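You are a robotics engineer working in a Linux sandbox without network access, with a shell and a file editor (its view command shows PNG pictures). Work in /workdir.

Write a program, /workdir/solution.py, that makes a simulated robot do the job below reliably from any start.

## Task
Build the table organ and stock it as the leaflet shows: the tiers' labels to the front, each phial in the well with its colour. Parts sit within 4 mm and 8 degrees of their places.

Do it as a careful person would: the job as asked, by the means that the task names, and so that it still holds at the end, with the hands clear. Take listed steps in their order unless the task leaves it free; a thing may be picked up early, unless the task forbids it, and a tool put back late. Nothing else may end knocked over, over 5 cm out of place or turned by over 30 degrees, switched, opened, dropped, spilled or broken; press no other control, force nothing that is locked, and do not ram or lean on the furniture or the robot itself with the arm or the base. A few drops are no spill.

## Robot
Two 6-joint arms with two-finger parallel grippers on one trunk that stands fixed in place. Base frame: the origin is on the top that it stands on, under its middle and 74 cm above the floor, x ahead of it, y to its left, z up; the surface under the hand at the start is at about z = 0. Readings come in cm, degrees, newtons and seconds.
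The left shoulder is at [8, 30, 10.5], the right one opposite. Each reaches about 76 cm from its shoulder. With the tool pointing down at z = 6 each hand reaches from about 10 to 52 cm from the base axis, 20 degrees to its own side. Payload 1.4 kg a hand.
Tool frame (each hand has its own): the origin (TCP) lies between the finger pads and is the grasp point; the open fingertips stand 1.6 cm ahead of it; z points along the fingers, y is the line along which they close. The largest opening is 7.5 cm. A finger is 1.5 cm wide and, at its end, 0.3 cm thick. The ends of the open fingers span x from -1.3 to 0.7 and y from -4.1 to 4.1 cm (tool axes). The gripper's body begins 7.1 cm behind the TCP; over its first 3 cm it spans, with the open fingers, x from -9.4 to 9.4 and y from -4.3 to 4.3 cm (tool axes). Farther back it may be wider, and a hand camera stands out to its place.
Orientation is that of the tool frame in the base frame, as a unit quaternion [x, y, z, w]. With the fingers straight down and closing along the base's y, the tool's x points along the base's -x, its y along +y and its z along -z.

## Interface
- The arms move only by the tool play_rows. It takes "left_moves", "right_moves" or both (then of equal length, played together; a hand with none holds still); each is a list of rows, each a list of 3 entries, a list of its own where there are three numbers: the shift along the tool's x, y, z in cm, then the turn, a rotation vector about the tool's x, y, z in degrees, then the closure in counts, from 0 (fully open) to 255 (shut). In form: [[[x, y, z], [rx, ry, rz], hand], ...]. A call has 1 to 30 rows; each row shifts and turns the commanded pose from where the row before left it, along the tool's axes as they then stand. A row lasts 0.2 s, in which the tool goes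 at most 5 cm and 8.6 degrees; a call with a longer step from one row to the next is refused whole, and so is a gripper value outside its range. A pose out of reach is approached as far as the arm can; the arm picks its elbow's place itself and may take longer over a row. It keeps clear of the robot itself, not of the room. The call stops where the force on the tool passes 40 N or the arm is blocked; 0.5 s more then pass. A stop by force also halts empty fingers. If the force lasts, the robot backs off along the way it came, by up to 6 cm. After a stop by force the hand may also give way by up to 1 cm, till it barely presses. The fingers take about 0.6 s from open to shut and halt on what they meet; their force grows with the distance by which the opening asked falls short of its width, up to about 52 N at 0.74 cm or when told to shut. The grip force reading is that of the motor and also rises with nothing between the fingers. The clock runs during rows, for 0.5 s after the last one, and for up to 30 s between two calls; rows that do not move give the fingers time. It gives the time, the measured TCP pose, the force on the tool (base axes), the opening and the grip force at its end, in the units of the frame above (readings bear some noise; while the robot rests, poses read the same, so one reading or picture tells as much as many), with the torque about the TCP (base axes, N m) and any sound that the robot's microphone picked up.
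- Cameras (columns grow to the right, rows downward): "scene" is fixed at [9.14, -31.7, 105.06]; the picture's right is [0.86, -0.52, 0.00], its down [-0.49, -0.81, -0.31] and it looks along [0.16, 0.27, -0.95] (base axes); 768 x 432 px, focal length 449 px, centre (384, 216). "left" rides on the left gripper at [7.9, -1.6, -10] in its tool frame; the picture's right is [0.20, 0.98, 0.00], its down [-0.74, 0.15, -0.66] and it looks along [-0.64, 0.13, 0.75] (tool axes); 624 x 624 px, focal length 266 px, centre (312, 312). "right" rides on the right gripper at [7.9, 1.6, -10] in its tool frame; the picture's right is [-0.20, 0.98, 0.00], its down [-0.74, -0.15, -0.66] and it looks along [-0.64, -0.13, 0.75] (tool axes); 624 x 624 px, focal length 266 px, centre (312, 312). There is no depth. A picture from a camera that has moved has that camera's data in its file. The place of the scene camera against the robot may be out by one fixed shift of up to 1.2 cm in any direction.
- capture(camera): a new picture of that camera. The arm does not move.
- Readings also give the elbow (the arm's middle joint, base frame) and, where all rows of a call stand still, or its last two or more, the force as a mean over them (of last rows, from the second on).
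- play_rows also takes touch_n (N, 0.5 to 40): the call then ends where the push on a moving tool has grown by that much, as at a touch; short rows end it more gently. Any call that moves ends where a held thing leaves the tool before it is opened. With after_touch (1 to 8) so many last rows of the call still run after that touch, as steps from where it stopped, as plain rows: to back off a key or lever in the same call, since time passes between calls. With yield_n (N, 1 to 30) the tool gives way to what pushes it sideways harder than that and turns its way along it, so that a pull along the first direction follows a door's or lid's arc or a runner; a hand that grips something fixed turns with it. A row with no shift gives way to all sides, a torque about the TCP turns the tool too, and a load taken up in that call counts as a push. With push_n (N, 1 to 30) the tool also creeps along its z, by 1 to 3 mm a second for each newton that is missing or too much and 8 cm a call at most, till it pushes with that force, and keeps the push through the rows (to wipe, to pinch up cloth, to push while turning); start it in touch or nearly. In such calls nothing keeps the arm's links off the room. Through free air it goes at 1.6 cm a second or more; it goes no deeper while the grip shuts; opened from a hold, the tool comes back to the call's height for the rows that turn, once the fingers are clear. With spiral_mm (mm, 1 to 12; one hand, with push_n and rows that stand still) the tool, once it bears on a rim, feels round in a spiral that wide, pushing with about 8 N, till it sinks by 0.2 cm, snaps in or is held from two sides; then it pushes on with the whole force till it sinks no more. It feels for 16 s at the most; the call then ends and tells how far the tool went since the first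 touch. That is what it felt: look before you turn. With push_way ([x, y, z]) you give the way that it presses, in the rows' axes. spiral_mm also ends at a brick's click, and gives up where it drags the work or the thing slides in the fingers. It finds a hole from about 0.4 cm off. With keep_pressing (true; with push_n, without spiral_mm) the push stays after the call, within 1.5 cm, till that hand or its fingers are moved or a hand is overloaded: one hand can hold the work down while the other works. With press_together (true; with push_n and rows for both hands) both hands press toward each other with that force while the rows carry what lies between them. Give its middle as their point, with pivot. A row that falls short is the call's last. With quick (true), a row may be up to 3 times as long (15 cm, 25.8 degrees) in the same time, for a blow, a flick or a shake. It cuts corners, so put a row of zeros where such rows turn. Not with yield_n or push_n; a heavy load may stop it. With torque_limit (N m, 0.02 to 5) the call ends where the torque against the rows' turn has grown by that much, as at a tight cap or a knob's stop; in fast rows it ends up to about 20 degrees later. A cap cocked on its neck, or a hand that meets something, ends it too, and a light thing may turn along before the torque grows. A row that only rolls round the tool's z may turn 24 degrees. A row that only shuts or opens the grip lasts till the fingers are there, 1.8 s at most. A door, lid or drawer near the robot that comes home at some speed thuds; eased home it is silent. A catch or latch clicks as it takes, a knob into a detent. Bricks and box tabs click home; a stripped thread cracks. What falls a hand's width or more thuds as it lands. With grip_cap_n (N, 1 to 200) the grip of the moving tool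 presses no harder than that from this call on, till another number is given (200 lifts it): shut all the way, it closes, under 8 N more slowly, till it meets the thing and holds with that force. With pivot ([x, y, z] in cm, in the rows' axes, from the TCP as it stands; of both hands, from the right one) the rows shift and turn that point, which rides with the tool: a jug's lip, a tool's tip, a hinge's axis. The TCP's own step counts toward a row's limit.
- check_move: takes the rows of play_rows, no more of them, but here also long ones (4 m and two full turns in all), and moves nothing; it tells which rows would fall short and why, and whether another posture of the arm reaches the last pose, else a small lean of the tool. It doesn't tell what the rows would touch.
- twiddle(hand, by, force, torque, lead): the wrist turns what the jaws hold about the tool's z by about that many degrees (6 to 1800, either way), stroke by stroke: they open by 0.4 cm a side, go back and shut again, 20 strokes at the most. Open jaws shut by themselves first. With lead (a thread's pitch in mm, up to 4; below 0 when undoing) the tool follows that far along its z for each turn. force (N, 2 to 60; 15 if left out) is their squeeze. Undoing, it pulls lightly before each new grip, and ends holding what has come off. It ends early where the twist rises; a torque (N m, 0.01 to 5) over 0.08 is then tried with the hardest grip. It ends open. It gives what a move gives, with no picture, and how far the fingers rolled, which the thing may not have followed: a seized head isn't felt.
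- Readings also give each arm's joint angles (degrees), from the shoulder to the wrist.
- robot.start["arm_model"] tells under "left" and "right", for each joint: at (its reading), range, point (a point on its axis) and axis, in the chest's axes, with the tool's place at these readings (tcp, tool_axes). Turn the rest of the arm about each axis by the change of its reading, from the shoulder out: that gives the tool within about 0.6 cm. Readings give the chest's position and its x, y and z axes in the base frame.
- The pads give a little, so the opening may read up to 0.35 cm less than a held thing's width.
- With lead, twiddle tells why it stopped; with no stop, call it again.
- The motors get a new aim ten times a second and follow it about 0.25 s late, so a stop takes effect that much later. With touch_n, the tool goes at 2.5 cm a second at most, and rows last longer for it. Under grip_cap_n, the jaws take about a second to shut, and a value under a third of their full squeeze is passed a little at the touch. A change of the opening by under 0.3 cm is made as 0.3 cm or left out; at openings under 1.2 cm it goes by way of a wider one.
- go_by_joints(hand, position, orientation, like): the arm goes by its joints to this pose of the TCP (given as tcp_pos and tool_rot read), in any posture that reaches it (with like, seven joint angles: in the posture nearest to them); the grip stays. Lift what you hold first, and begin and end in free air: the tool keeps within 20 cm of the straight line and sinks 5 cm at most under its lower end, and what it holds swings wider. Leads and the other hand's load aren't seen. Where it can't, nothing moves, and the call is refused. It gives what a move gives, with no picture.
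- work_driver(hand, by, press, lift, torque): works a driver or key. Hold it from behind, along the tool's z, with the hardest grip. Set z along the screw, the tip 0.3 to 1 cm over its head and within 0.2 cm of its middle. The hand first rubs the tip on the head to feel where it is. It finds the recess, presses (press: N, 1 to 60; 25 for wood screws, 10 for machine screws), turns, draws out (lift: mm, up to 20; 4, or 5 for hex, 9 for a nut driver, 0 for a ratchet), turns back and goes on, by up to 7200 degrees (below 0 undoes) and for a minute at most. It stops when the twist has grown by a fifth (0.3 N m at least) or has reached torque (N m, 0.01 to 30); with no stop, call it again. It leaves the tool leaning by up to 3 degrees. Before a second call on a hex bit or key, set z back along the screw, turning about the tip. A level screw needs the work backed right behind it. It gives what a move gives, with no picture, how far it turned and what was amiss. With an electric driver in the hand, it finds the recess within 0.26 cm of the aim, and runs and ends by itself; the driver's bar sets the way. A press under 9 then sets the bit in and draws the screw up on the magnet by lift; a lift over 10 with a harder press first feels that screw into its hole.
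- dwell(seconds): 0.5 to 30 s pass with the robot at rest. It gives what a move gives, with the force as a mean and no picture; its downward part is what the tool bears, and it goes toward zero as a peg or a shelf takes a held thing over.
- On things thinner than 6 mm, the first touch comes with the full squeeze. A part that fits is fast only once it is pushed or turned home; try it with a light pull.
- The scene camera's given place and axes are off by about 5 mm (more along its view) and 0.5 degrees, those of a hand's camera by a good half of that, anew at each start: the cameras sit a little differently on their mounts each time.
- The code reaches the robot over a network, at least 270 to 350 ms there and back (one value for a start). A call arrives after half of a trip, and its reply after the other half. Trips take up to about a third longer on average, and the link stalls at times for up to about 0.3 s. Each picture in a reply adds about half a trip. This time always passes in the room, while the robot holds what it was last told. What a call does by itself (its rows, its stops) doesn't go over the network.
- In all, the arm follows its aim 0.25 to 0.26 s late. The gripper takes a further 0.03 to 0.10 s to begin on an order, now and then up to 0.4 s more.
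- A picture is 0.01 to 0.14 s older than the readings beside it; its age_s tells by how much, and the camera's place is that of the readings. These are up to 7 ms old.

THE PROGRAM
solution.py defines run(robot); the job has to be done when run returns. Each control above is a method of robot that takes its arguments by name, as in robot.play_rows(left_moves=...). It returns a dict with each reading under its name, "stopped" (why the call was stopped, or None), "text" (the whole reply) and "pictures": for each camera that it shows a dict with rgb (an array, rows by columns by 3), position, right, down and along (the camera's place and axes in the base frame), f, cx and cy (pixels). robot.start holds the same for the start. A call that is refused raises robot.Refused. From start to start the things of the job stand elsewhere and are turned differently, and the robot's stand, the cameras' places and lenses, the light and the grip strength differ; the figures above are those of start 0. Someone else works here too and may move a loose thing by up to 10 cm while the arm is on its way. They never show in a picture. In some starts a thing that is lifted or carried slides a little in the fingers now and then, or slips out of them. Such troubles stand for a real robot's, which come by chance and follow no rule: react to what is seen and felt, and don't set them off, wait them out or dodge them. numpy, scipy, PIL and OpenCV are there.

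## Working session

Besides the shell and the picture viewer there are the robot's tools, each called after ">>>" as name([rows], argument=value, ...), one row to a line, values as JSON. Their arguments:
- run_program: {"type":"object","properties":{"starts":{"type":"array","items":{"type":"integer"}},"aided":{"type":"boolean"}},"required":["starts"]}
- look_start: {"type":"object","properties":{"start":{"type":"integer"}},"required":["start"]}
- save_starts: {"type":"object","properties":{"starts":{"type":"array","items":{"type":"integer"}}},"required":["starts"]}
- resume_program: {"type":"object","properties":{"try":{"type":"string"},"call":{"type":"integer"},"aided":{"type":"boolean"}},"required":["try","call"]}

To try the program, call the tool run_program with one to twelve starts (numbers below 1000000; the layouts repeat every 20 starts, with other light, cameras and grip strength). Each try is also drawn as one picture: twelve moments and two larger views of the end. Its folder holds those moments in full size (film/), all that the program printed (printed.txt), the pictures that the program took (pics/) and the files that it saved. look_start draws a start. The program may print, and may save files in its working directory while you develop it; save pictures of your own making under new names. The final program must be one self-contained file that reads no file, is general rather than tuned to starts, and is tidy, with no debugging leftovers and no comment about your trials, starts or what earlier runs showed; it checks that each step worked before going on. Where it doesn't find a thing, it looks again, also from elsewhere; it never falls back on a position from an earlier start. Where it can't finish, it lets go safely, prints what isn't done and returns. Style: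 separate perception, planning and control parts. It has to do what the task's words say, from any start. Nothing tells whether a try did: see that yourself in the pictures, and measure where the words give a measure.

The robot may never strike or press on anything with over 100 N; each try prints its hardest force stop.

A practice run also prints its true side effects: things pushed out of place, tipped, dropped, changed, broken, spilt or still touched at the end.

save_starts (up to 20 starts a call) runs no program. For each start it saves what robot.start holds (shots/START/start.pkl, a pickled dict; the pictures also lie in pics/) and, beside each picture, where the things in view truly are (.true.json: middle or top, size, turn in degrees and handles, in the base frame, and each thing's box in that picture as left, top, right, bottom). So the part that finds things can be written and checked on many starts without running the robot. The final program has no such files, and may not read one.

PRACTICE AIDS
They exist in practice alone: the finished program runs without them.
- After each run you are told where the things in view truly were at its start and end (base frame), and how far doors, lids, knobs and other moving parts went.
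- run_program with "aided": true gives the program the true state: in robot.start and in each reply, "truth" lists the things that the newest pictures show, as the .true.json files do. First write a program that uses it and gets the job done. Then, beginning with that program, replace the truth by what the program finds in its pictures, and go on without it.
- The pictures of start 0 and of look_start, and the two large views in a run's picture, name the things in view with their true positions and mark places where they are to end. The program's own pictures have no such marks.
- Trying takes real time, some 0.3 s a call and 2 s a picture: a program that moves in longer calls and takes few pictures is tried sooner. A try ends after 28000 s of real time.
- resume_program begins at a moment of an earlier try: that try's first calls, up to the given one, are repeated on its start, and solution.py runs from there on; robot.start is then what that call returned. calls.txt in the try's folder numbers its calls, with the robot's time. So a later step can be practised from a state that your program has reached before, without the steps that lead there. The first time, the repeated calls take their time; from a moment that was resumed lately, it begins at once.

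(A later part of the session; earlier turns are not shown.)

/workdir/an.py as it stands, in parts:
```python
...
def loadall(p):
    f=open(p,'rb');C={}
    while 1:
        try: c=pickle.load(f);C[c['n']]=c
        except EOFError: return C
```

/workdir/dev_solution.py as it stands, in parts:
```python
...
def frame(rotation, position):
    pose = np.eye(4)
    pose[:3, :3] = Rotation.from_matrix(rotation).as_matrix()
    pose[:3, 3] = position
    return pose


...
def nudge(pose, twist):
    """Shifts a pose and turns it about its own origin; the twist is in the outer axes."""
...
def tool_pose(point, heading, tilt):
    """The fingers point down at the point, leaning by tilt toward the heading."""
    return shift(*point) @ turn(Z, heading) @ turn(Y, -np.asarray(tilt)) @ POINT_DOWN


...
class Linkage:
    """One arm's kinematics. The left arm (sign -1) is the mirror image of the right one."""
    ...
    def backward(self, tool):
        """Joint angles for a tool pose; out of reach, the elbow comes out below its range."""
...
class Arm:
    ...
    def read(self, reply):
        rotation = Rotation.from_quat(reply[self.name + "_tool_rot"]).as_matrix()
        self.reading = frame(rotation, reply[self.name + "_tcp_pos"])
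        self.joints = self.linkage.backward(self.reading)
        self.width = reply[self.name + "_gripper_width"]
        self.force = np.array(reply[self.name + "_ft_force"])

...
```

View /workdir/v/a.png

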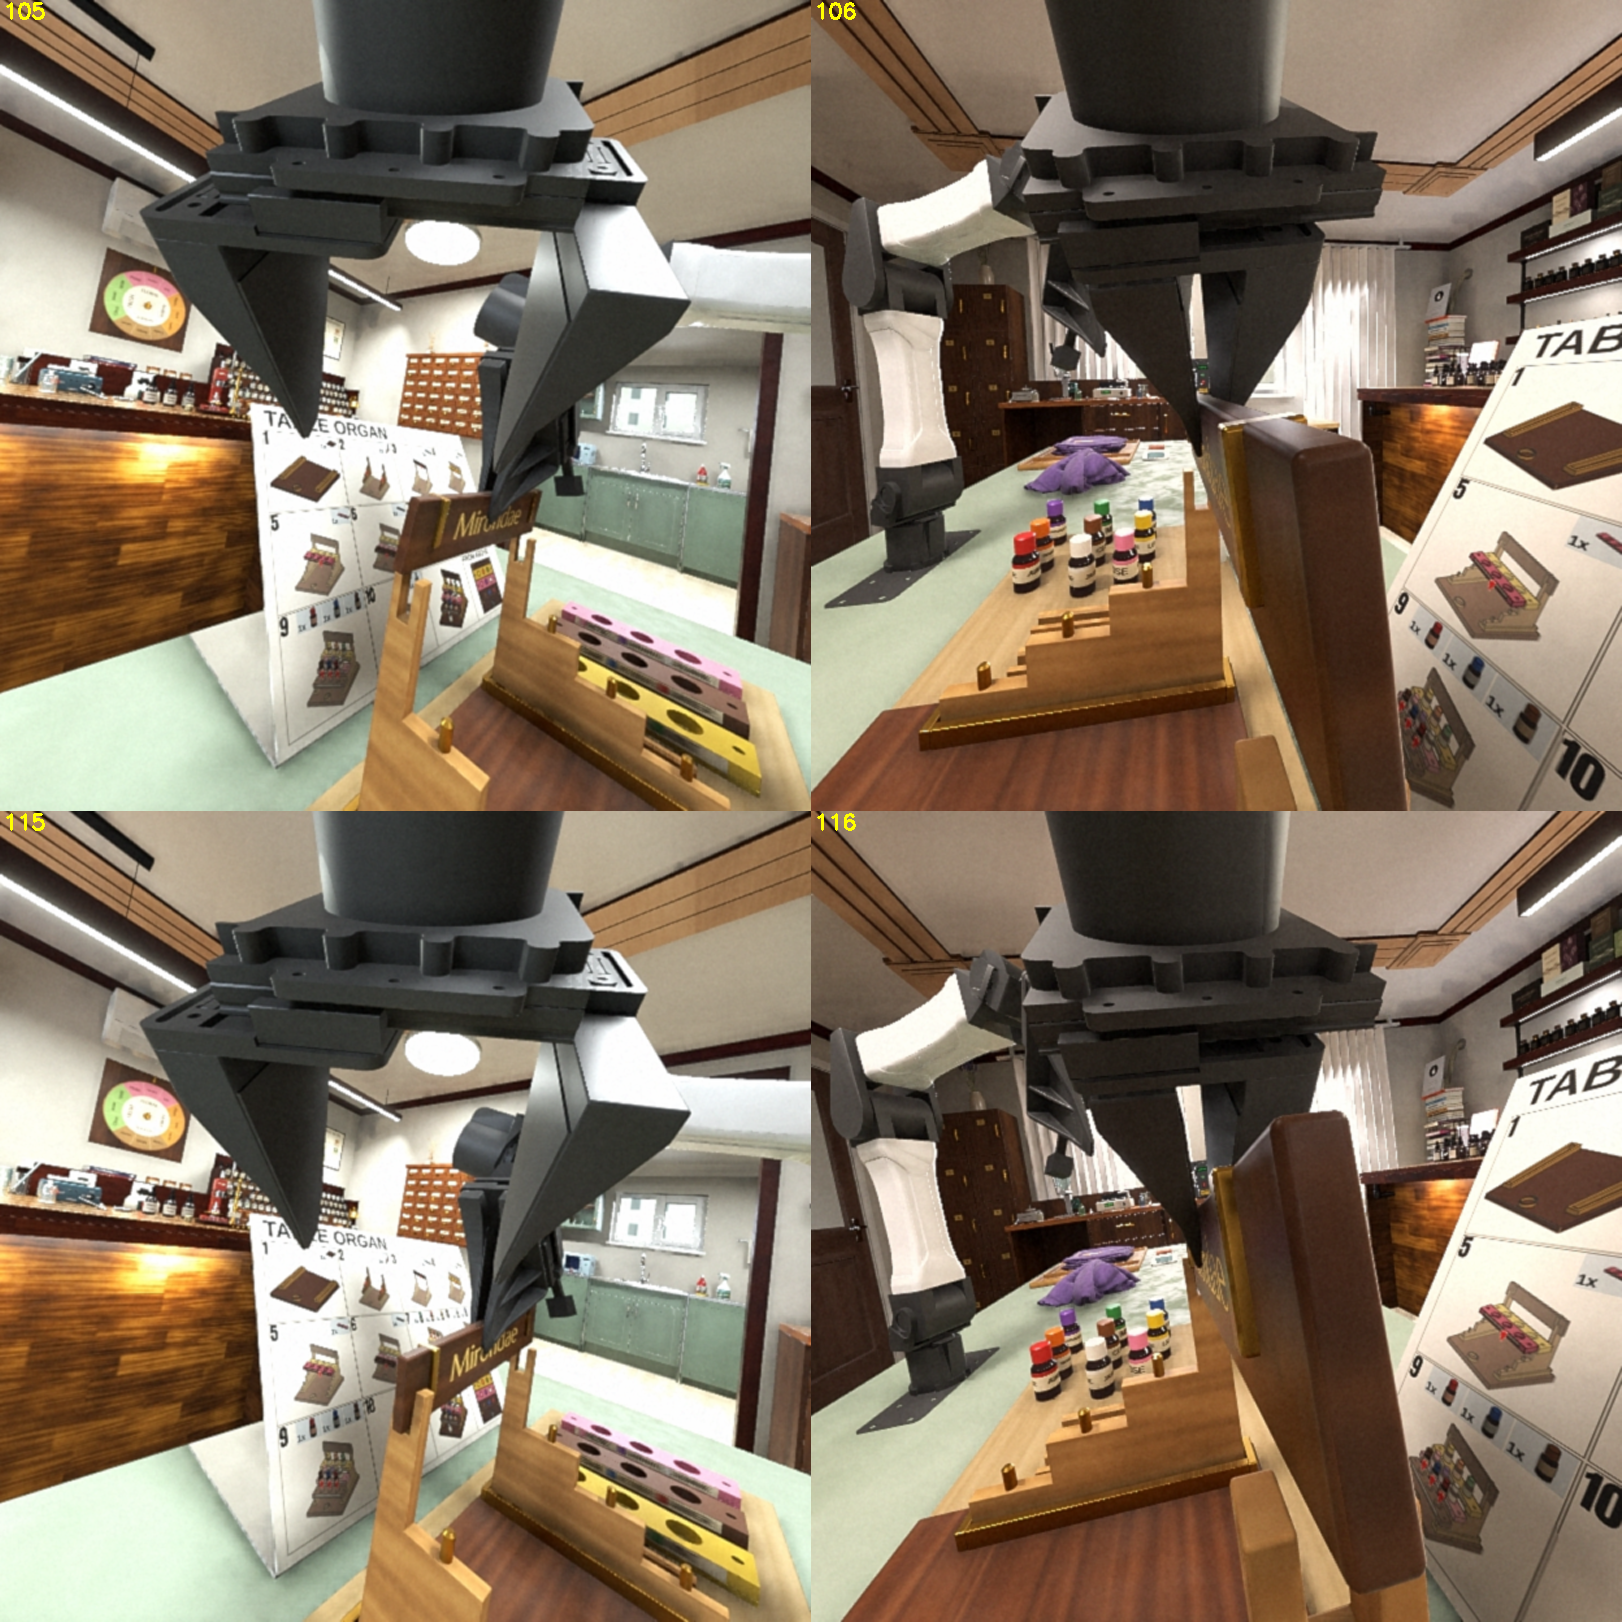

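```bash
cd /workdir && for r in 016_start43 016_start47 016_start56 016_start45 014_start28 014_start31 014_start40; do echo == $r; awk '/MOVE crest.*final/{p=1} /MOVE (head|heart)/{p=0} p' runs/$r/log.txt | grep -E 'hover|push|entr|enter|down|placed|TROUBLE|held off|MOVE' | cut -c1-130; done
```

```text
== 016_start43
 92 MOVE crest right 0.72 final tilt 35 t=193
118   hover (0, 0) [ 0.24 -0.09  2.78  0.29 -0.09  2.71] [-0.24 -7.02 -0.14] [-0.6  0.3 -1.3]
120     push False [-0.2  -0.11 -0.14] [1.9 0.7 1.9]
121     push False [-0.19 -0.01 -0.07] [2.4 0.5 0.6]
122     push False [-0.14  0.   -0.07] [-0.5 -0.6 -1.3]
124   entry [-0.19 -0.09  1.39 -0.11 -0.09  1.35] [-0.15 -0.49 -0.27] [-0.4  0.2 -1.4]
126   entered [-0.15 -0.    1.39 -0.04 -0.    1.41] [ 0.05 -0.37 -0.35] [-0.4  0.2 -1.4]
127     push False [ 0.09  0.08 -0.13] [-1.3 -0.4 -1.3]
130   down [-0.   -0.04 -0.08 -0.03 -0.04 -0.03] [ 0.13 -0.02  0.1 ] [ 0.3 -0.8  2.6]
134   placed [-0.02 -0.   -0.07] [0.27 0.83 0.17]
== 016_start47
 89 MOVE crest right 0.72 final tilt 45 t=189
115   hover (0, 0) [ 0.23 -0.05  2.88  0.34 -0.05  2.9 ] [ 0.01 -7.09 -0.36] [-1.6 -1.6 -1.8]
117     push False [-0.4  -0.09 -0.23] [1.5 0.1 3.6]
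118     push False [-0.25 -0.13 -0.14] [ 1.4 -0.6  4. ]
119     push False [-0.31 -0.11 -0.19] [-0.4  0.2  2.7]
120     push False [-0.25 -0.08 -0.15] [0.1 0.6 3.5]
121     push False [-0.08 -0.2  -0.08] [-0.3  0.   2.1]
122   entry [-0.52 -0.5   1.08 -0.38 -0.51  0.62] [-1.47  0.91 -0.48] [2.3 0.5 1.2]
124   entered [-0.31 -0.49  1.57 -0.14 -0.58 -0.2 ] [-5.79  1.85 -0.65] [2.3 0.5 1.2]
127   down [-0.02 -0.16 -0.02 -0.01 -0.16 -0.24] [-0.73  0.52 -0.04] [4.8 0.3 3.6]
131   placed [ 0.1  -0.13 -0.1 ] [-0.29  0.79 -0.21]
== 016_start56
 89 MOVE crest right 0.72 final tilt 45 t=184
112   hover (0, 0) [ 0.29 -0.01  2.79  0.25 -0.01  2.73] [-0.21 -7.15  0.15] [ 1.6  0.3 -0.9]
113     push False [ 0.01  0.05 -0.08] [-1.  -0.2 -0.6]
114     push False [-0.08 -0.04 -0.08] [1.8 0.5 3.4]
116     push False [-0.27 -0.09 -0.17] [3.3 1.  2.8]
117     push False [-0.27 -0.06 -0.09] [ 1.2 -0.5  5. ]
118     push False [-0.25 -0.15 -0.06] [-0.8 -0.7  2.1]
119     push False [-0.27  0.05 -0.18] [2.8 1.8 6.3]
120     push False [-0.16 -0.12 -0.16] [ 3.3 -0.1  6.3]
122   entry [-0.67 -0.52  1.13 -0.5  -0.53  0.68] [-1.47  1.2  -0.6 ] [ 0.3  0.3 -1.2]
124   entered [-0.39 -0.51  1.58 -0.2  -0.55  0.35] [-4.    0.64 -0.64] [ 0.3  0.3 -1.2]
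125     push True [-0.13  0.27 -0.73] [-2.4 -0.4 -1.2]
126     push True [-0.22 -0.17 -0.58] [-1.1 -0.8 -0.2]
127     push True [-0.2  -0.22 -0.58] [-1.6  0.1 -2.1]
129   down [ 0.01 -0.04  1.19  0.07 -0.08 -0.08] [-4.13 -0.59 -0.17] [-1.6  0.1 -2.1]
133   placed [-0.36  0.01  0.33] [-2.1  -1.42 -2.22]
== 016_start45
 90 MOVE crest right 0.72 final tilt 40 t=180
 93 TROUBLE the head tier isn't where it was
 95 MOVE crest right 0.72 final tilt 40 t=191
116   hover (0, 0) [ 0.25 -0.01  2.83  0.26 -0.01  2.87] [ 0.14 -7.15 -0.06] [ 0.9 -0.2  0.4]
117     push False [ 0.01 -0.05 -0.09] [-0.7 -0.7  2.7]
119     push False [-0.43 -0.04 -0.23] [0.6 0.5 7.4]
120     push False [-0.35 -0.13 -0.16] [ 0.4 -1.4  7.9]
121     push False [-0.36 -0.19 -0.49] [-0.4 -0.3 12.1]
121   entry [0.17 0.24 2.13 0.1  0.24 2.39] [ 0.85 -7.41  0.18] [-0.4 -0.3 12.1]
123   entered [0.26 0.18 2.46 0.07 0.17 2.59] [ 0.47 -8.    0.6 ] [-0.4 -0.3 12.1]
128   hover (0, 0) [ 0.27 -0.03  2.83  0.29 -0.03  2.81] [-0.05 -7.24 -0.07] [1.2 0.3 1. ]
129     push False [-0.03 -0.14 -0.22] [ 0.8 -0.1  2.6]
130     push False [-0.   -0.29 -0.18] [-1.7 -0.3  0. ]
131     push False [-0.01 -0.04 -0.17] [1.2 0.  5.5]
132     push False [-0.42 -0.15 -0.28] [0.3 1.2 9.9]
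133     push False [-0.37 -0.25 -0.25] [ 0.6 -0.1  9. ]
133   entry [0.19 0.28 2.35 0.1  0.28 2.49] [ 0.48 -8.4   0.28] [ 0.6 -0.1  9. ]
135   entered [0.22 0.32 2.5  0.28 0.32 2.63] [ 0.43 -8.57 -0.25] [ 0.6 -0.1  9. ]
141   hover (0.13, 0) [ 0.39 -0.01  2.76  0.38 -0.01  2.84] [ 0.28 -6.75  0.03] [ 0.2  0.7 -0.4]
142     push False [-0.02 -0.37 -0.27] [1.1 0.3 4.6]
143     push False [-0.19 -0.17 -0.24] [-0.8  0.1  4.6]
144     push False [-0.1  -0.24 -0.19] [-0.8 -0.3  4.5]
145     push False [-0.47 -0.17 -0.34] [ 0.2  0.  10.1]
146     push False [-0.44 -0.15 -0.3 ] [ 0.7 -1.  10.4]
146   entry [0.39 0.17 2.4  0.31 0.17 2.54] [ 0.49 -8.54  0.24] [ 0.7 -1.  10.4]
148   entered [0.45 0.31 2.53 0.4  0.31 2.66] [ 0.46 -8.89  0.15] [ 0.7 -1.  10.4]
156   hover (-0.13, 0) [0.15 0.05 2.81 0.17 0.05 2.8 ] [-0.02 -7.07 -0.08] [0.2 0.  0.7]
157     push False [-0.07 -0.18 -0.24] [1.  0.  2.6]
158     push False [-0.06 -0.18 -0.2 ] [ 0.2 -0.2  3.9]
159     push False [-0.1  -0.11 -0.16] [-0.6 -0.1  6.1]
160     push False [-0.5  -0.23 -0.3 ] [ 1.2 -1.  10.9]
160   entry [0.24 0.27 2.38 0.06 0.27 2.55] [ 0.62 -8.59  0.57] [ 1.2 -1.  10.9]
162   entered [0.2  0.22 2.47 0.12 0.22 2.59] [ 0.45 -8.66  0.2 ] [ 1.2 -1.  10.9]
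170   hover (0, 0.13) [0.15 0.15 2.8  0.18 0.15 2.78] [-0.04 -7.01 -0.08] [0.8 0.7 0.6]
171     push False [-0.05 -0.21 -0.2 ] [-1.6  0.4  1.3]
172     push False [-0.09 -0.1  -0.17] [-1.7  0.4  1.2]
173     push False [-0.07 -0.11 -0.17] [ 0.9 -0.5  5.8]
174     push False [-0.48 -0.15 -0.28] [0.  0.2 8.7]
175     push False [-0.4  -0.22 -0.22] [ 1.   0.2 11.8]
175   entry [0.18 0.38 2.31 0.17 0.37 2.48] [ 0.58 -8.49 -0.03] [ 1.   0.2 11.8]
177   entered [0.3  0.42 2.5  0.34 0.42 2.61] [ 0.4  -8.96 -0.18] [ 1.   0.2 11.8]
182   hover (0, -0.13) [ 0.3  -0.14  2.83  0.28 -0.14  2.77] [-0.13 -7.44  0.1 ] [1.4 0.7 0. ]
183     push False [-0.12 -0.03 -0.22] [-2.3  0.5  1.8]
184     push False [-0.07 -0.1  -0.19] [-1.6 -0.2  2.1]
185     push False [-0.15 -0.16 -0.13] [-3.3  0.5  4.4]
186     push False [-0.48 -0.15 -0.29] [-0.5  0.   9.7]
187     push False [-0.39 -0.25 -0.22] [-1.  -1.   8.5]
187   entry [0.21 0.15 2.31 0.1  0.15 2.47] [ 0.59 -8.22  0.32] [-1.  -1.   8.5]
189   entered [0.27 0.17 2.48 0.25 0.17 2.56] [ 0.35 -8.54  0.04] [-1.  -1.   8.5]
190 TROUBLE the crest doesn't go in
199   hover (0, 0) [0.04 0.   0.32 0.04 0.02 0.39] [ 0.19 -0.24  0.06] [0.7 0.1 0.1]
200     push False [-0.04 -0.09 -0.1 ] [-0.5 -0.1 -1.3]
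201     push False [-0.03  0.05 -0.1 ] [0.7 0.6 3.3]
202     push True [-0.06 -0.03 -0.03] [-3.8 -1.4  4.4]
203   down [0.09 0.03 0.02 0.09 0.01 0.01] [ 0.05  0.01 -0.06] [-3.8 -1.4  4.4]
206 MOVE crest right 0.72 final tilt 40 t=359
226   hover (0, 0) [0.26 0.03 2.79 0.22 0.03 2.85] [ 0.24 -6.57  0.12] [ 0.8 -0.3  0.3]
227     push False [-0.07 -0.04 -0.11] [0.7 0.2 3.8]
228     push False [ 0.01 -0.04 -0.08] [-1.4 -0.3 -1.7]
230     push False [-0.35 -0.08 -0.19] [ 1.4 -0.1  7. ]
231     push False [-0.31 -0.11 -0.17] [ 1.7 -0.2  8.2]
232     push False [-0.28 -0.15 -0.27] [0.8 0.  5.8]
233     push False [-0.23 -0.21 -0.14] [ 0.1 -0.8  9.7]
234     push False [ 0.02 -0.23  0.  ] [ 0.5 -0.6 12. ]
235   entry [-0.13  0.22  1.37 -0.13  0.22  1.55] [ 0.58  0.24 -0.01] [-0.3 -0.2  9.5]
237   entered [ 0.15  0.1   2.57 -0.1   0.06  1.39] [-3.81 -0.6   0.82] [-0.3 -0.2  9.5]
238     push True [-0.12 -0.85 -2.12] [-2.7  0.3 -0.8]
239     push True [-0.17 -0.89 -2.13] [-1.7  0.8 -1.1]
240     push True [-0.14 -0.95 -2.12] [-1.   0.1 -0.7]
242   down [ 0.28  0.8   2.31 -0.11  0.75  1.2 ] [-3.63 -0.41  1.28] [-1.   0.1 -0.7]
251   hover (0, 0) [0.33 0.06 2.93 0.29 0.06 2.96] [ 0.13 -6.91  0.13] [ 1.7 -0.3  1.2]
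253     push False [-0.26 -0.04 -0.05] [1.2 0.1 0.5]
254     push False [-0.22  0.04 -0.02] [1.9 0.1 0.7]
255     push False [-0.23 -0.01  0.01] [ 2.6  1.5 -0.6]
256     push False [-0.24 -0.02 -0.08] [1.3 0.7 0.1]
258   entry [-0.24  0.01  1.37 -0.24  0.01  1.32] [-0.17  0.03  0.02] [ 1.1  0.3 -0.6]
260   entered [ 0.04  0.14  1.38 -0.05  0.14  1.48] [ 0.33 -0.55  0.28] [ 1.1  0.3 -0.6]
263   down [ 0.08  0.22 -0.2  -0.09  0.22  0.08] [ 0.92 -0.24  0.54] [ 1.4 -0.5  0. ]
267   placed [ 0.07 -0.19 -0.05] [0.15 0.27 0.06]
== 014_start28
 87 MOVE crest right 0.72 final tilt 45 t=190
109   hover (0, 0) [ 0.27 -0.04  2.76  0.28 -0.04  2.84] [ 0.21 -7.17 -0.05] [ 2.   0.6 -1.1]
110     push False [-0.04  0.01 -0.12] [2.1 0.5 2.9]
111     push False [-0.14  0.02 -0.09] [-0.6  0.   2.4]
112     push False [-0.09  0.02 -0.08] [0.4 0.2 3.9]
112   entry [ 0.35 -0.03  2.46  0.36 -0.03  2.42] [-0.15 -7.17 -0.04] [0.4 0.2 3.9]
113     push False [-0.36 -0.19 -0.24] [ 1.5 -0.6  5.5]
114     push False [-0.32 -0.09 -0.13] [0.9 0.2 3.5]
115     push False [-0.33 -0.03 -0.01] [1.2 1.1 2.4]
115   entry [0.14 0.04 2.18 0.02 0.04 2.18] [-0.01 -7.8   0.4 ] [1.2 1.1 2.4]
116     push False [-0.1  -0.01 -0.1 ] [1.1 0.6 1. ]
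117   entry [-0.27  0.1   1.65 -0.23  0.1   1.77] [ 0.36 -5.75 -0.15] [ 1.5 -0.9  1.2]
118   entry [-0.42 -0.29  1.21 -0.43 -0.3   0.83] [-1.22  0.43  0.03] [-0.4  0.6  0.1]
120   entered [-0.17 -0.24  1.52 -0.25 -0.28  0.19] [-4.33  0.98  0.22] [-0.4  0.6  0.1]
123   down [-0.05 -0.1   0.   -0.18 -0.1   0.07] [ 0.21 -0.04  0.43] [2.1 1.  0.8]
127   placed [ 0.02 -0.25 -0.07] [-0.24  0.48 -0.46]
== 014_start31
129 MOVE crest right 0.72 final tilt 40 t=276
157   hover (0, 0) [ 0.31 -0.01  2.78  0.27 -0.01  2.77] [ 0.03 -7.07  0.14] [-1.9 -0.7 -2.1]
158   entry [ 0.29 -0.01  2.36  0.26 -0.01  2.34] [-0.   -6.89  0.11] [1.4 0.5 0. ]
159     push False [-0.14 -0.18 -0.18] [ 2.5  0.7 -0.8]
160     push False [-0.16 -0.04 -0.11] [1.8 0.7 1.5]
161     push False [-0.09 -0.13 -0.09] [-1.  -0.4 -1.6]
161   entry [-0.22  0.14  2.22 -0.18  0.14  2.28] [ 0.23 -7.23 -0.16] [-1.  -0.4 -1.6]
162     push False [-0.14 -0.28 -0.33] [ 0.9 -0.2  3.9]
163     push False [-0.11 -0.3  -0.21] [3.  0.  5.7]
164     push False [-0.05 -0.18 -0.28] [ 0.2 -0.4  4.6]
164   entry [-0.18  0.21  1.99 -0.28  0.2   2.1 ] [ 0.41 -6.37  0.29] [ 0.2 -0.4  4.6]
165     push False [ 0.1  -0.3  -0.16] [-0.7 -0.9  4.5]
166     push False [ 0.17 -0.23 -0.1 ] [-1.5 -0.9  6.5]
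167     push False [ 0.15 -0.14 -0.05] [2.5 0.5 8.9]
167   entry [-0.2   0.17  1.44 -0.32  0.16  1.58] [0.45 0.33 0.39] [2.5 0.5 8.9]
169   entered [-0.19  0.41  1.02 -0.42  0.38  2.1 ] [ 3.52 -0.02  0.77] [2.5 0.5 8.9]
170     push True [ 0.23 -0.11 -1.34] [-1.1 -1.8  0.6]
171     push True [ 0.19 -0.24 -1.4 ] [-3.4 -0.5 -2.8]
172     push True [ 0.21 -0.29 -1.42] [-1.6 -0.3 -2.1]
174   down [ 0.02  0.84  0.16 -0.27  0.68  2.5 ] [ 7.65 -0.84  0.89] [-1.6 -0.3 -2.1]
182   hover (0, 0) [ 0.25 -0.01  2.93  0.33 -0.01  2.91] [-0.06 -7.2  -0.24] [-0.8 -1.3 -1.9]
183   entry [0.29 0.17 2.3  0.3  0.17 2.4 ] [ 0.33 -7.   -0.03] [1.  1.  2.7]
184     push False [-0.24 -0.06 -0.15] [2.5 1.9 3. ]
185     push False [-0.21  0.13  0.13] [-1.3 -0.6 -2.4]
186     push False [-0.07 -0.01 -0.05] [-0.3 -1.3 -2.5]
186   entry [-0.19 -0.01  2.26 -0.22 -0.01  2.15] [-0.34 -7.39  0.15] [-0.3 -1.3 -2.5]
187   entry [-0.08  0.07  1.83 -0.16  0.07  1.81] [-0.01 -6.76  0.29] [4.6 1.3 1.7]
188   entry [-0.13 -0.01  1.28 -0.12 -0.01  1.43] [ 0.47  0.08 -0.02] [-1.3 -0.3 -1.7]
190   entered [-0.    0.04  1.33 -0.08  0.04  1.43] [ 0.32 -0.19  0.27] [-1.3 -0.3 -1.7]
193   down [-0.01  0.08  0.01 -0.15  0.08 -0.03] [-0.12  0.37  0.44] [3.  0.9 2.3]
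197   placed [-0.    0.13 -0.1 ] [ 0.7  -0.18  0.59]
== 014_start40
245 MOVE crest right 0.72 final tilt 45 t=430
268   hover (0, 0) [ 0.25 -0.02  2.72  0.24 -0.02  2.71] [-0.11 -6.89  0.02] [-0.4 -0.7 -1.7]
269     push False [-0.15 -0.01 -0.1 ] [2.  0.1 3.6]
270   entry [ 0.28 -0.04  2.41  0.28 -0.04  2.47] [ 0.11 -7.41 -0.01] [0.2 0.2 3.2]
271     push False [-0.4  -0.15 -0.21] [ 2.6 -1.   3.6]
272     push False [-0.42 -0.09 -0.15] [-2.4 -1.1  2.1]
273   entry [-0.24 -0.06  1.96 -0.2  -0.06  1.94] [-0.16 -7.1  -0.14] [3.7 0.8 2.3]
274     push False [-0.09  0.06 -0.08] [2.7 1.2 2.1]
275   entry [-0.22 -0.01  1.64 -0.16 -0.01  1.63] [-0.12 -6.11 -0.18] [-0.8  0.3 -1.8]
276     push False [ 0.22 -0.04  0.06] [ 1.4 -0.1 -1.7]
277     push False [ 0.15 -0.04  0.09] [ 2.8  0.3 -0.4]
278   entry [-0.24 -0.01  1.33 -0.24 -0.01  1.29] [-0.1   0.31 -0.  ] [ 0.2 -0.3 -2.1]
280   entered [-0.16 -0.01  1.36 -0.12 -0.01  1.31] [-0.15  0.23 -0.1 ] [ 0.2 -0.3 -2.1]
283   down [-0.16 -0.04  0.03 -0.11 -0.05 -0.03] [-0.18  0.37 -0.16] [ 2.4 -0.3  0.7]
287   placed [-0.07 -0.02 -0.09] [0.24 1.08 0.09]
```

```bash
cd /workdir && cat an.py; cat > db.py <<'EOF'
# db.py : dead band of the joints
from an import *
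import glob
exec(open('dev_solution.py').read())
def series(run):
    C=loadall(run+'/calls.pkl');out=[]
    cmd={'left':tool_pose((40,30,13),0,0),'right':tool_pose((40,-30,13),0,0)};prev={}
    for n,c in C.items():
        a=c['arm'];r=c['reply'];lk=Linkage(-1 if a=='left' else 1)
        T=cmd[a];Ts=[T]
        for d,rv,g in c['rows']: T=T@nudge(np.eye(4),np.r_[d,np.radians(rv)]);Ts.append(T)
        R=frame(Rotation.from_quat(r[a+'_tool_rot']).as_matrix(),r[a+'_tcp_pos'])
        q=lk.backward(R);Q=lk.backward(np.array(Ts))
        out.append(dict(n=n,arm=a,q=q,Q=Q,q0=prev.get(a,Q[0]),stopped=bool(r['stopped']),opt=c['options'],F=np.array(r[a+'_ft_force']),T=T,R=R,rows=len(c['rows']),text=r['text'],ja=r[a+'_joint angles']))
        prev[a]=q;cmd[a]=R if r['stopped'] else T
    return out
if __name__=='__main__':
    S=series(glob.glob(f'runs/{sys.argv[1]}*')[0])
    for s in S:
        if int(sys.argv[2])<=s['n']<=int(sys.argv[3]): print(s['n'],s['arm'][0],f"{s['rows']:2d}",'S' if s['stopped'] else ' ','dcmd',s['Q'][-1]-s['Q'][0],'dq',s['q']-s['q0'],'lag',s['Q'][-1]-s['q'],s['F'])
EOF
export OMP_NUM_THREADS=1; python db.py 016_start43 1 135 | cut -c1-200
```

```text
import pickle,numpy as np,sys
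np.set_printoptions(suppress=True,precision=2,linewidth=250)
def loadall(p):
    f=open(p,'rb');C={}
    while 1:
        try: c=pickle.load(f);C[c['n']]=c
        except EOFError: return C
1 l  6   dcmd [  0.17 -23.88   9.05  -5.3    1.47  -0.27] dq [  0.01 -23.6    8.37  -4.36   1.04  -0.05] lag [ 0.16 -0.28  0.68 -0.94  0.43 -0.22] [-1.  -0.3 -2. ]
2 r  5   dcmd [  0.17 -23.36   8.19  -4.37   1.51  -0.16] dq [  0.42 -23.98   8.74  -4.34   1.16   0.22] lag [-0.24  0.62 -0.56 -0.03  0.35 -0.38] [ 1.4 -0.4  1.7]
3 l  7   dcmd [ -8.85 -23.02  19.07   1.17  -3.2   -8.28] dq [ -7.64 -23.52  19.2    1.48  -2.15  -7.36] lag [-1.05  0.22  0.55 -1.26 -0.62 -1.14] [ 0.9 -0.1  1.1]
4 r 10   dcmd [36.3  -6.8   4.42  1.11  5.74 15.42] dq [36.5  -5.71  3.28  1.23  6.13 15.65] lag [-0.45 -0.47  0.59 -0.15 -0.04 -0.61] [ 1.3 -0.3  0.2]
6 r  8   dcmd [  7.85   3.6   -1.94 -10.22  -6.81 -14.56] dq [  7.74   3.06  -1.68  -9.97  -6.56 -14.72] lag [-0.34  0.07  0.33 -0.4  -0.29 -0.45] [-1.6 -0.5 -0.4]
8 r 13   dcmd [-25.96 -17.78  17.48  10.52   6.25  17.56] dq [-25.52 -17.84  17.71  10.11   6.02  17.77] lag [-0.78  0.14  0.11  0.01 -0.06 -0.66] [0.9 0.  0.7]
10 r  8   dcmd [-33.18   9.16 -11.31  -1.13 -10.43 -31.15] dq [-33.34   8.94 -10.98  -0.97 -10.28 -31.13] lag [-0.62  0.36 -0.23 -0.14 -0.21 -0.68] [-0.3  1.3 -1.5]
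12 r  5   dcmd [  5.54 -11.19  10.34  -0.67   1.69   5.05] dq [  5.82 -10.94   9.92  -0.45   1.8    5.25] lag [-0.89  0.11  0.19 -0.36 -0.32 -0.89] [-0.8 -0.5  1.3]
13 l 10   dcmd [ 44.89  15.86 -14.37  -0.21   8.73  23.37] dq [ 44.17  17.08 -15.25  -0.58   7.81  22.99] lag [-0.32 -1.01  1.43 -0.88  0.3  -0.76] [-0.1 -0.1 -1.4]
15 l  9   dcmd [  5.97   6.43  -3.72  -7.17  -9.21 -19.72] dq [  6.03   5.54  -3.27  -7.1   -8.91 -19.57] lag [-0.38 -0.12  0.98 -0.96 -0.01 -0.91] [ 0.7  0.5 -0.7]
17 l 13   dcmd [-26.14 -16.63  17.15   9.89   6.49  17.19] dq [-25.9  -16.74  17.39   9.84   6.56  16.83] lag [-0.62 -0.01  0.74 -0.9  -0.07 -0.56] [ 0.9 -1.   0.6]
19 l  8   dcmd [-31.07   8.82 -11.08  -0.86 -10.6  -28.23] dq [-31.31   8.46 -10.47  -0.91 -10.43 -28.35] lag [-0.39  0.35  0.12 -0.86 -0.24 -0.44] [ 1.1 -0.4  1.7]
21 l  5   dcmd [  4.84 -10.93  10.37  -0.87   0.79   4.68] dq [  4.58 -10.46   9.58  -0.52   0.33   4.36] lag [-0.13 -0.13  0.92 -1.21  0.22 -0.12] [ 0.5 -0.3  0.8]
22 r 12   dcmd [33.45 -2.25 17.23  3.78  2.28 -6.15] dq [33.68 -2.23 17.24  3.37  2.   -5.49] lag [-1.12  0.1   0.17  0.05 -0.04 -1.54] [0.5 0.1 0.6]
24 r 16   dcmd [ 42.24  29.65 -23.49 -24.57  40.87  72.47] dq [ 41.65  29.88 -23.86 -23.8   40.93  71.55] lag [-0.53 -0.14  0.55 -0.72 -0.1  -0.61] [-0.3  0.   0. ]
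26 r  5   dcmd [ -0.28   1.12  12.18 -13.81  -0.05   0.11] dq [ -0.45   1.31  12.06 -14.07   0.15  -0.  ] lag [-0.36 -0.34  0.67 -0.46 -0.29 -0.5 ] [ 0.2 -2.1 -1.2]
28 r  4   dcmd [-2.47  1.63  2.28 -5.59 -1.01 -2.95] dq [-2.36  1.14  2.74 -5.83 -0.73 -2.68] lag [-0.47  0.15  0.21 -0.22 -0.58 -0.77] [-0.3 -0.5  1.4]
30 r  1   dcmd [-0.36  0.57 -0.14 -0.32 -0.15 -0.45] dq [-0.52  0.52 -0.08 -0.41 -0.63 -0.85] lag [-0.31  0.2   0.15 -0.13 -0.1  -0.37] [ 0.   0.5 -0.5]
31 r  8   dcmd [-2.76  2.83  1.59 -6.35 -0.75 -2.99] dq [-2.75  2.94  0.93 -5.71 -0.68 -2.89] lag [-0.32  0.09  0.81 -0.77 -0.17 -0.47] [-0.9  0.2  0.5]
32 r  1   dcmd [-0.01 -0.1   0.53 -0.51 -0.07 -0.08] dq [-0.01  0.06  0.4  -0.47 -0.   -0.01] lag [-0.32 -0.08  0.94 -0.81 -0.23 -0.54] [-0.1  0.3  1.3]
34 r  2   dcmd [0. 0. 0. 0. 0. 0.] dq [ 0.03 -0.06  0.19 -0.11  0.02  0.04] lag [-0.36 -0.02  0.76 -0.7  -0.24 -0.58] [-0.1  0.8  2. ]
35 r  4   dcmd [-0.02 -0.94 -2.41  3.33 -0.01 -0.02] dq [ 0.09 -0.44 -2.38  3.27 -0.06  0.15] lag [-0.47 -0.51  0.73 -0.64 -0.2  -0.75] [ 1.   0.6 -1.6]
36 r  4   dcmd [-0.13 -1.22 -2.65  3.4   0.04 -0.18] dq [-0.13 -1.33 -2.65  3.7   0.02 -0.11] lag [-0.46 -0.4   0.74 -0.94 -0.18 -0.82] [ 0.2  0.6 -2.3]
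38 r 14   dcmd [-39.26 -38.32  31.69  -9.93 -23.2  -36.09] dq [-38.6  -38.85  32.04  -9.68 -22.56 -35.65] lag [-1.12  0.13  0.4  -1.19 -0.82 -1.26] [-0.1  1.6  0.1]
40 r  3   dcmd [-0.93  2.44 -0.22  0.4  -1.24 -0.15] dq [-0.83  2.6  -0.27  0.15 -1.01 -0.41] lag [-1.23 -0.02  0.44 -0.94 -1.05 -1.  ] [-0.4 -0.2 -1.1]
42 r  1   dcmd [-0.15 -0.06  0.43 -0.23 -0.24  0.2 ] dq [-0.33 -0.    0.35 -0.12 -0.7   0.1 ] lag [-1.06 -0.08  0.52 -1.04 -0.6  -0.89] [0.4 0.8 0.2]
43 r  1   dcmd [ 0.11 -0.07  0.16 -0.14  0.31  0.12] dq [ 0.16 -0.03  0.24 -0.05  0.5   0.24] lag [-1.12 -0.11  0.44 -1.13 -0.78 -1.01] [ 2.   0.2 -0.5]
44 r  1   dcmd [-0.02 -0.04 -0.03 -0.09 -0.09 -0.07] dq [0. 0. 0. 0. 0. 0.] lag [-1.14 -0.15  0.41 -1.21 -0.87 -1.08] [ 1.2  0.  -0.7]
45 r  1   dcmd [-0.02 -0.04 -0.03 -0.09 -0.09 -0.07] dq [-0.18 -0.29  0.31 -0.48 -0.07 -0.1 ] lag [-0.98  0.1   0.06 -0.82 -0.89 -1.05] [ 0.5  0.7 -0.1]
46 r  1   dcmd [ 0.13  0.19 -0.28  0.3  -0.02  0.01] dq [-0.38  0.07 -0.13  0.11 -0.75 -0.45] lag [-0.47  0.21 -0.08 -0.63 -0.16 -0.58] [ 0.2  0.4 -0.5]
47 r  9   dcmd [ 0.53  0.47  1.56 -1.84  0.72  0.46] dq [ 0.96  0.3   1.34 -1.52  0.77  0.68] lag [-0.9   0.39  0.14 -0.94 -0.21 -0.8 ] [-0.7  0.  -0.4]
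48 r  3   dcmd [-0.41  0.17  0.22 -0.3  -0.04 -0.2 ] dq [-0.34  0.34  0.21 -0.37 -0.14 -0.14] lag [-0.97  0.22  0.15 -0.88 -0.1  -0.86] [-1.3 -0.9 -1.7]
49 r  6   dcmd [-0.59  1.13 -0.7  -0.63 -0.24 -0.48] dq [-0.48  1.1  -0.67 -0.29 -0.08 -0.19] lag [-1.07  0.26  0.11 -1.21 -0.27 -1.15] [-1.6 -0.9 -1.8]
50 r  2   dcmd [-0.12  0.03 -0.02 -0.35 -0.17 -0.3 ] dq [-0.33 -0.04 -0.05  0.04 -0.53 -0.38] lag [-0.86  0.33  0.13 -1.6   0.09 -1.07] [-0.2  2.1 -0.7]
51 r  2   dcmd [ 0.21  0.07  0.03 -0.4   0.36  0.07] dq [-0.04  0.39 -0.29  0.18  0.01 -0.  ] lag [-0.62  0.01  0.46 -2.18  0.45 -0.99] [-2.   0.  -1.3]
52 r  4   dcmd [ 1.28 -3.19  4.18 -4.38  1.81  0.11] dq [ 1.56 -3.31  4.31 -4.15  1.86  0.22] lag [-0.9   0.14  0.33 -2.4   0.4  -1.1 ] [ 0.5 -0.3 -0.2]
54 r  6 S dcmd [ 0.01  0.04  1.55 -2.03  0.1   0.01] dq [-0.26  0.21  1.09 -1.24 -0.17 -0.06] lag [-0.62 -0.03  0.8  -3.19  0.66 -1.03] [ 0.1  0.3 -0.5]
55 r  2   dcmd [ 0.31 -0.24  0.49 -0.73  0.3   0.1 ] dq [ 0.28 -0.3   0.43 -0.47  0.15  0.04] lag [ 0.03  0.06  0.06 -0.26  0.14  0.06] [-0.4  0.4  0.8]
57 r  2   dcmd [0. 0. 0. 0. 0. 0.] dq [ 0.03  0.06 -0.05 -0.03 -0.07 -0.19] lag [-0.    0.    0.1  -0.23  0.21  0.26] [-0.5 -0.6  0.3]
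58 r 10   dcmd [  5.15 -10.13  -4.65  16.02   3.48   4.01] dq [  4.91 -10.12  -4.22  15.28   3.54   3.5 ] lag [ 0.24  0.   -0.32  0.51  0.15  0.77] [ 1.1  0.4 -0.5]
60 r  9   dcmd [-37.08  15.61 -38.55  42.32 -23.26 -28.72] dq [-36.56  15.49 -38.94  42.68 -22.73 -27.75] lag [-0.28  0.11  0.06  0.16 -0.39 -0.2 ] [ 0.4  0.5 -1. ]
61 l 14   dcmd [65.72 19.41 -8.67 -9.51 32.62 59.55] dq [65.95 19.36 -8.78 -9.71 31.97 59.85] lag [-0.35 -0.08  1.03 -1.01  0.87 -0.41] [ 0.   0.2 -0.1]
63 l  6   dcmd [ -2.9    0.71  18.58 -20.56  -0.6   -3.14] dq [ -2.81   0.42  18.57 -20.3   -0.17  -2.85] lag [-0.45  0.21  1.03 -1.26  0.44 -0.7 ] [-0.1  0.1  0.7]
65 l  5   dcmd [-2.07  2.39  2.59 -5.97 -0.96 -2.18] dq [-1.9   2.15  2.7  -5.53 -0.67 -1.93] lag [-0.62  0.46  0.92 -1.7   0.15 -0.95] [ 1.  -0.5 -0.7]
67 l  1   dcmd [-0.28  0.47  0.05 -0.77 -0.29 -0.34] dq [-0.07  0.79 -0.08 -0.59 -0.05 -0.15] lag [-0.83  0.13  1.05 -1.88 -0.1  -1.14] [-0.4  0.6  0. ]
68 l  1   dcmd [-0.23 -0.18  0.13 -0.3  -0.26 -0.22] dq [-0.34 -0.54  0.5  -0.73 -0.54 -0.54] lag [-0.72  0.49  0.69 -1.44  0.18 -0.82] [ 0.9 -1.4 -0.2]
69 l  7   dcmd [-2.08  3.5   1.49 -5.64 -0.66 -1.93] dq [-2.14  3.74  1.42 -5.42 -0.7  -1.94] lag [-0.65  0.25  0.76 -1.66  0.22 -0.81] [ 0.  -0.3  0.1]
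71 l  2   dcmd [0. 0. 0. 0. 0. 0.] dq [-0.01  0.03 -0.06 -0.14 -0.01 -0.05] lag [-0.65  0.22  0.82 -1.52  0.23 -0.77] [-1.4  0.6  0.3]
72 l  4   dcmd [ 0.02 -0.9  -2.51  3.42  0.01  0.02] dq [ 0.25 -0.95 -1.92  3.21 -0.15  0.24] lag [-0.88  0.27  0.22 -1.31  0.39 -0.99] [ 0.   0.1 -2.5]
73 l  3   dcmd [-0.22 -0.57 -3.37  3.6   0.16 -0.21] dq [-0.38 -0.52 -3.65  3.63 -0.03 -0.25] lag [-0.72  0.22  0.5  -1.33  0.58 -0.95] [-0.6 -1.3 -0.7]
75 l  9   dcmd [  8.3   20.08 -30.    14.14   3.13   8.83] dq [  8.17  20.18 -30.31  14.3    3.1    8.92] lag [-0.59  0.11  0.8  -1.49  0.61 -1.03] [-0.7  2.7 -2.6]
77 l  3   dcmd [-0.78  1.68 -1.04  0.95 -2.86 -0.23] dq [-0.76  1.61 -1.11  0.79 -2.53 -0.74] lag [-0.61  0.19  0.88 -1.33  0.28 -0.52] [-1.3  2.3 -1.3]
79 l  1   dcmd [-0.1   0.04  0.52 -0.4  -0.15  0.38] dq [-0.13  0.25  0.04  0.08 -0.33  0.48] lag [-0.58 -0.02  1.36 -1.81  0.47 -0.62] [ 0.3  1.2 -0.7]
80 l  1   dcmd [ 0.   -0.16  0.5  -0.47  0.11 -0.01] dq [-0.1  -0.06  0.55 -0.53 -0.03 -0.11] lag [-0.48 -0.12  1.3  -1.75  0.61 -0.52] [ 1.5 -3.6 -0.1]
81 l  8   dcmd [ 0.1  -0.04  1.86 -1.95  0.17  0.09] dq [ 0.06 -0.    1.71 -1.78 -0.05  0.05] lag [-0.43 -0.16  1.45 -1.92  0.84 -0.47] [ 0.9 -1.7 -0.2]
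82 l  6   dcmd [-0.56  0.56 -0.76 -0.15  0.03 -0.59] dq [-0.45  0.39 -0.35 -0.24  0.15 -0.28] lag [-0.54  0.01  1.04 -1.83  0.71 -0.78] [-1.6  1.3 -1.1]
83 l  2   dcmd [-0.1   0.18 -0.4   0.09 -0.12 -0.3 ] dq [-0.1   0.2  -0.64  0.53 -0.22 -0.17] lag [-0.54 -0.01  1.28 -2.27  0.81 -0.92] [-2.9  1.2 -1.3]
84 l  5   dcmd [ 1.27 -1.84  4.47 -4.37  2.9   0.23] dq [ 1.11 -1.61  4.35 -4.16  1.96  0.1 ] lag [-0.38 -0.24  1.4  -2.48  1.75 -0.79] [ 0.  -1.7 -0.9]
86 l  5   dcmd [ 0.38 -0.45  1.99 -1.88  0.91  0.41] dq [ 0.43 -0.58  1.9  -1.86  1.    0.24] lag [-0.42 -0.11  1.49 -2.51  1.66 -0.61] [ 0.2 -1.2  0.2]
87 l  2   dcmd [-0.03  0.09  0.11  0.01 -0.08  0.22] dq [-0.09 -0.14  0.35 -0.34  0.06 -0.13] lag [-0.36  0.11  1.25 -2.16  1.52 -0.25] [ 0.3 -2.   3. ]
88 l  2   dcmd [ 0.07  0.22 -0.23  0.35 -0.14  0.36] dq [ 0.22  0.38 -0.6   0.65  0.16  0.53] lag [-0.5  -0.05  1.62 -2.46  1.22 -0.42] [-1.9  3.4  0.3]
90 l  2   dcmd [0. 0. 0. 0. 0. 0.] dq [ 0.05  0.27 -0.31 -0.06  0.39  0.08] lag [-0.55 -0.31  1.93 -2.39  0.84 -0.5 ] [-0.7  1.2 -0.7]
91 l 10   dcmd [ 3.9  -3.79 -4.83 10.82  1.34  4.26] dq [ 3.8  -3.52 -4.82 10.12  1.44  4.27] lag [-0.46 -0.58  1.91 -1.7   0.73 -0.51] [-0.5  0.2 -0.7]
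93 l 19   dcmd [-70.49 -42.66  20.55  17.81 -35.1  -65.32] dq [-70.62 -43.01  21.4   17.38 -34.6  -65.23] lag [-0.32 -0.24  1.05 -1.26  0.24 -0.6 ] [ 0.9 -0.5  0.3]
94 r  5   dcmd [ 15.68 -13.29  23.9  -22.63   6.97  13.49] dq [ 16.09 -12.87  24.08 -22.85   6.93  13.57] lag [-0.69 -0.31 -0.12  0.38 -0.35 -0.28] [0.9 0.4 1.8]
96 r  9   dcmd [ -1.07   2.04  18.33 -20.66  -0.18  -0.79] dq [ -1.63   1.67  17.96 -19.93  -0.47  -0.65] lag [-0.13  0.07  0.25 -0.34 -0.05 -0.43] [0.9 0.6 0.4]
98 r  3   dcmd [ 0.62  1.13  3.43 -4.47  0.41 -0.11] dq [ 0.78  1.64  3.22 -4.81  0.54 -0.24] lag [-0.29 -0.44  0.47 -0.01 -0.17 -0.3 ] [-1.2  0.7  1.9]
100 r  1   dcmd [-0.05 -0.4   0.39  0.03 -0.02  0.12] dq [-0.17 -0.4   0.64 -0.25 -0.06 -0.03] lag [-0.17 -0.44  0.21  0.26 -0.13 -0.15] [ 0.7 -0.1  1.1]
101 r  5   dcmd [ 0.1   0.92  3.35 -4.25  0.04  0.18] dq [-0.03  0.89  3.53 -4.42  0.09 -0.06] lag [-0.03 -0.42  0.02  0.43 -0.18  0.08] [-0.9  0.2  0.9]
102 r  1   dcmd [ 0.11  0.04 -0.16  0.13 -0.04  0.19] dq [ 0.27 -0.07 -0.07  0.04  0.17  0.21] lag [-0.2  -0.31 -0.07  0.51 -0.39  0.06] [-0.3 -0.7 -0.5]
104 r  2   dcmd [0. 0. 0. 0. 0. 0.] dq [-0.12 -0.03 -0.01  0.01 -0.22 -0.17] lag [-0.08 -0.28 -0.06  0.5  -0.17  0.23] [-0.1 -0.5 -0.5]
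105 r  4   dcmd [-0.03 -0.91 -3.09  3.99 -0.02 -0.03] dq [-0.02 -1.24 -2.73  4.19 -0.03 -0.  ] lag [-0.09  0.05 -0.41  0.3  -0.16  0.21] [-0.8 -0.6 -1.3]
106 r  3   dcmd [-0.02 -0.29 -3.52  3.59  0.   -0.03] dq [ 0.3   0.09 -3.95  3.87  0.14  0.13] lag [-0.41 -0.33  0.01  0.03 -0.3   0.04] [-0.8 -0.5 -2.5]
108 r 26   dcmd [ 11.88  44.64 -72.77  50.45 -37.18 -73.37] dq [ 11.21  44.26 -72.91  50.73 -37.32 -73.45] lag [ 0.26  0.06  0.15 -0.25 -0.16  0.12] [0.8 0.3 0.7]
110 r  2   dcmd [  1.73  -6.78  10.3  -10.29   2.39   0.76] dq [  1.94  -6.65  10.46 -10.37   2.17   0.77] lag [ 0.05 -0.07 -0.02 -0.17  0.06  0.12] [3.  0.2 1. ]
111 l 17   dcmd [ 51.42   2.87   9.05 -47.12  -6.35   2.48] dq [ 51.49   2.83   8.83 -47.26  -6.     2.46] lag [-0.4  -0.2   1.28 -1.13 -0.12 -0.59] [ 0.4 -0.4  0.8]
114 r  1   dcmd [-0.11 -0.27  0.55 -0.46  0.23  0.05] dq [-0.06 -0.29  0.54 -0.37  0.11 -0.22] lag [-0.01 -0.05  0.   -0.26  0.18  0.39] [ 2.8 -1.6  1.3]
115 r  1   dcmd [ 0.    0.03  0.05 -0.14  0.28  0.26] dq [-0.13  0.14 -0.15 -0.11  0.25  0.29] lag [ 0.12 -0.16  0.2  -0.29  0.21  0.36] [-2.2  0.3 -1.2]
116 r  1   dcmd [ 0.1  -0.08  0.17 -0.05  0.08  0.03] dq [ 0.15 -0.05  0.04 -0.12  0.08  0.34] lag [ 0.08 -0.2   0.33 -0.21  0.21  0.06] [-0.7 -0.5 -2. ]
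117 r  1   dcmd [-0.01 -0.04  0.14  0.05  0.01 -0.24] dq [ 0.16 -0.16  0.56 -0.15  0.39 -0.15] lag [-0.1  -0.08 -0.08 -0.02 -0.17 -0.03] [ 1.  -0.2  0.6]
118 r  1   dcmd [-0.15  0.08 -0.31  0.17 -0.3  -0.12] dq [-0.19  0.06 -0.25  0.13 -0.11 -0.07] lag [-0.05 -0.06 -0.14  0.02 -0.36 -0.08] [-0.6  0.3 -1.3]
119 r  4   dcmd [ 0.02 -0.28  1.29 -1.03 -0.26 -0.07] dq [ 0.13 -0.4   1.28 -1.06 -0.03  0.09] lag [-0.16  0.06 -0.13  0.04 -0.59 -0.24] [ 2.4 -0.8  0.8]
120 r  6   dcmd [ 0.22 -1.23  1.96 -0.76 -0.12  0.2 ] dq [ 0.21 -1.1   1.64 -1.02 -0.28  0.06] lag [-0.15 -0.08  0.19  0.31 -0.43 -0.1 ] [1.9 0.7 1.9]
121 r  3   dcmd [ 0.01 -0.13  0.31  0.27  0.16  0.14] dq [-0.2  -0.2   0.4  -0.16 -0.14 -0.35] lag [ 0.06 -0.01  0.1   0.74 -0.12  0.4 ] [2.4 0.5 0.6]
122 r  3   dcmd [ 0.21  0.07 -0.09  0.44  0.3   0.5 ] dq [ 0.18  0.13 -0.26  0.29  0.38  0.4 ] lag [ 0.1  -0.07  0.27  0.89 -0.21  0.5 ] [-0.5 -0.6 -1.3]
123 r  5   dcmd [-0.16  0.69  0.14  0.43 -0.46 -0.01] dq [-0.05  0.9   0.08 -0.   -0.16  0.13] lag [-0.02 -0.28  0.34  1.33 -0.51  0.35] [2.6 1.5 1.5]
124 r  5   dcmd [-1.38  6.38 -7.35  7.52 -2.44 -1.1 ] dq [-1.29  5.63 -6.46  6.71 -2.08 -0.68] lag [-0.1   0.47 -0.56  2.13 -0.87 -0.07] [-0.4  0.2 -1.4]
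127 r 15   dcmd [-0.05 -0.24  3.67 -2.8  -0.14 -0.47] dq [-0.29  0.19  2.82 -1.81 -0.41 -0.59] lag [ 0.13  0.04  0.29  1.14 -0.6   0.05] [-1.3 -0.4 -1.3]
128 r  2   dcmd [ 0.2  -0.3   0.66 -0.92  0.25  0.09] dq [ 0.02 -0.56  1.02 -0.95 -0.01 -0.18] lag [ 0.31  0.3  -0.07  1.17 -0.34  0.31] [ 0.3 -0.8  2.6]
131 r  2   dcmd [0. 0. 0. 0. 0. 0.] dq [-0.02  0.05  0.03  0.72 -0.07  0.18] lag [ 0.33  0.24 -0.11  0.45 -0.27  0.14] [-1.1  0.4  0. ]
132 r  6   dcmd [ -0.08   2.6  -11.26   8.7   -0.02  -0.1 ] dq [  0.07   2.46 -11.04   8.82   0.    -0.  ] lag [ 0.17  0.38 -0.32  0.33 -0.29  0.04] [-1.2 -0.1 -0.5]
135 l 17   dcmd [-50.66  -2.15  -9.14  47.06   6.41  -2.01] dq [-50.56  -2.22  -8.72  47.2    6.13  -2.06] lag [-0.49 -0.13  0.86 -1.27  0.15 -0.54] [-0.7 -0.5 -0.7]
```

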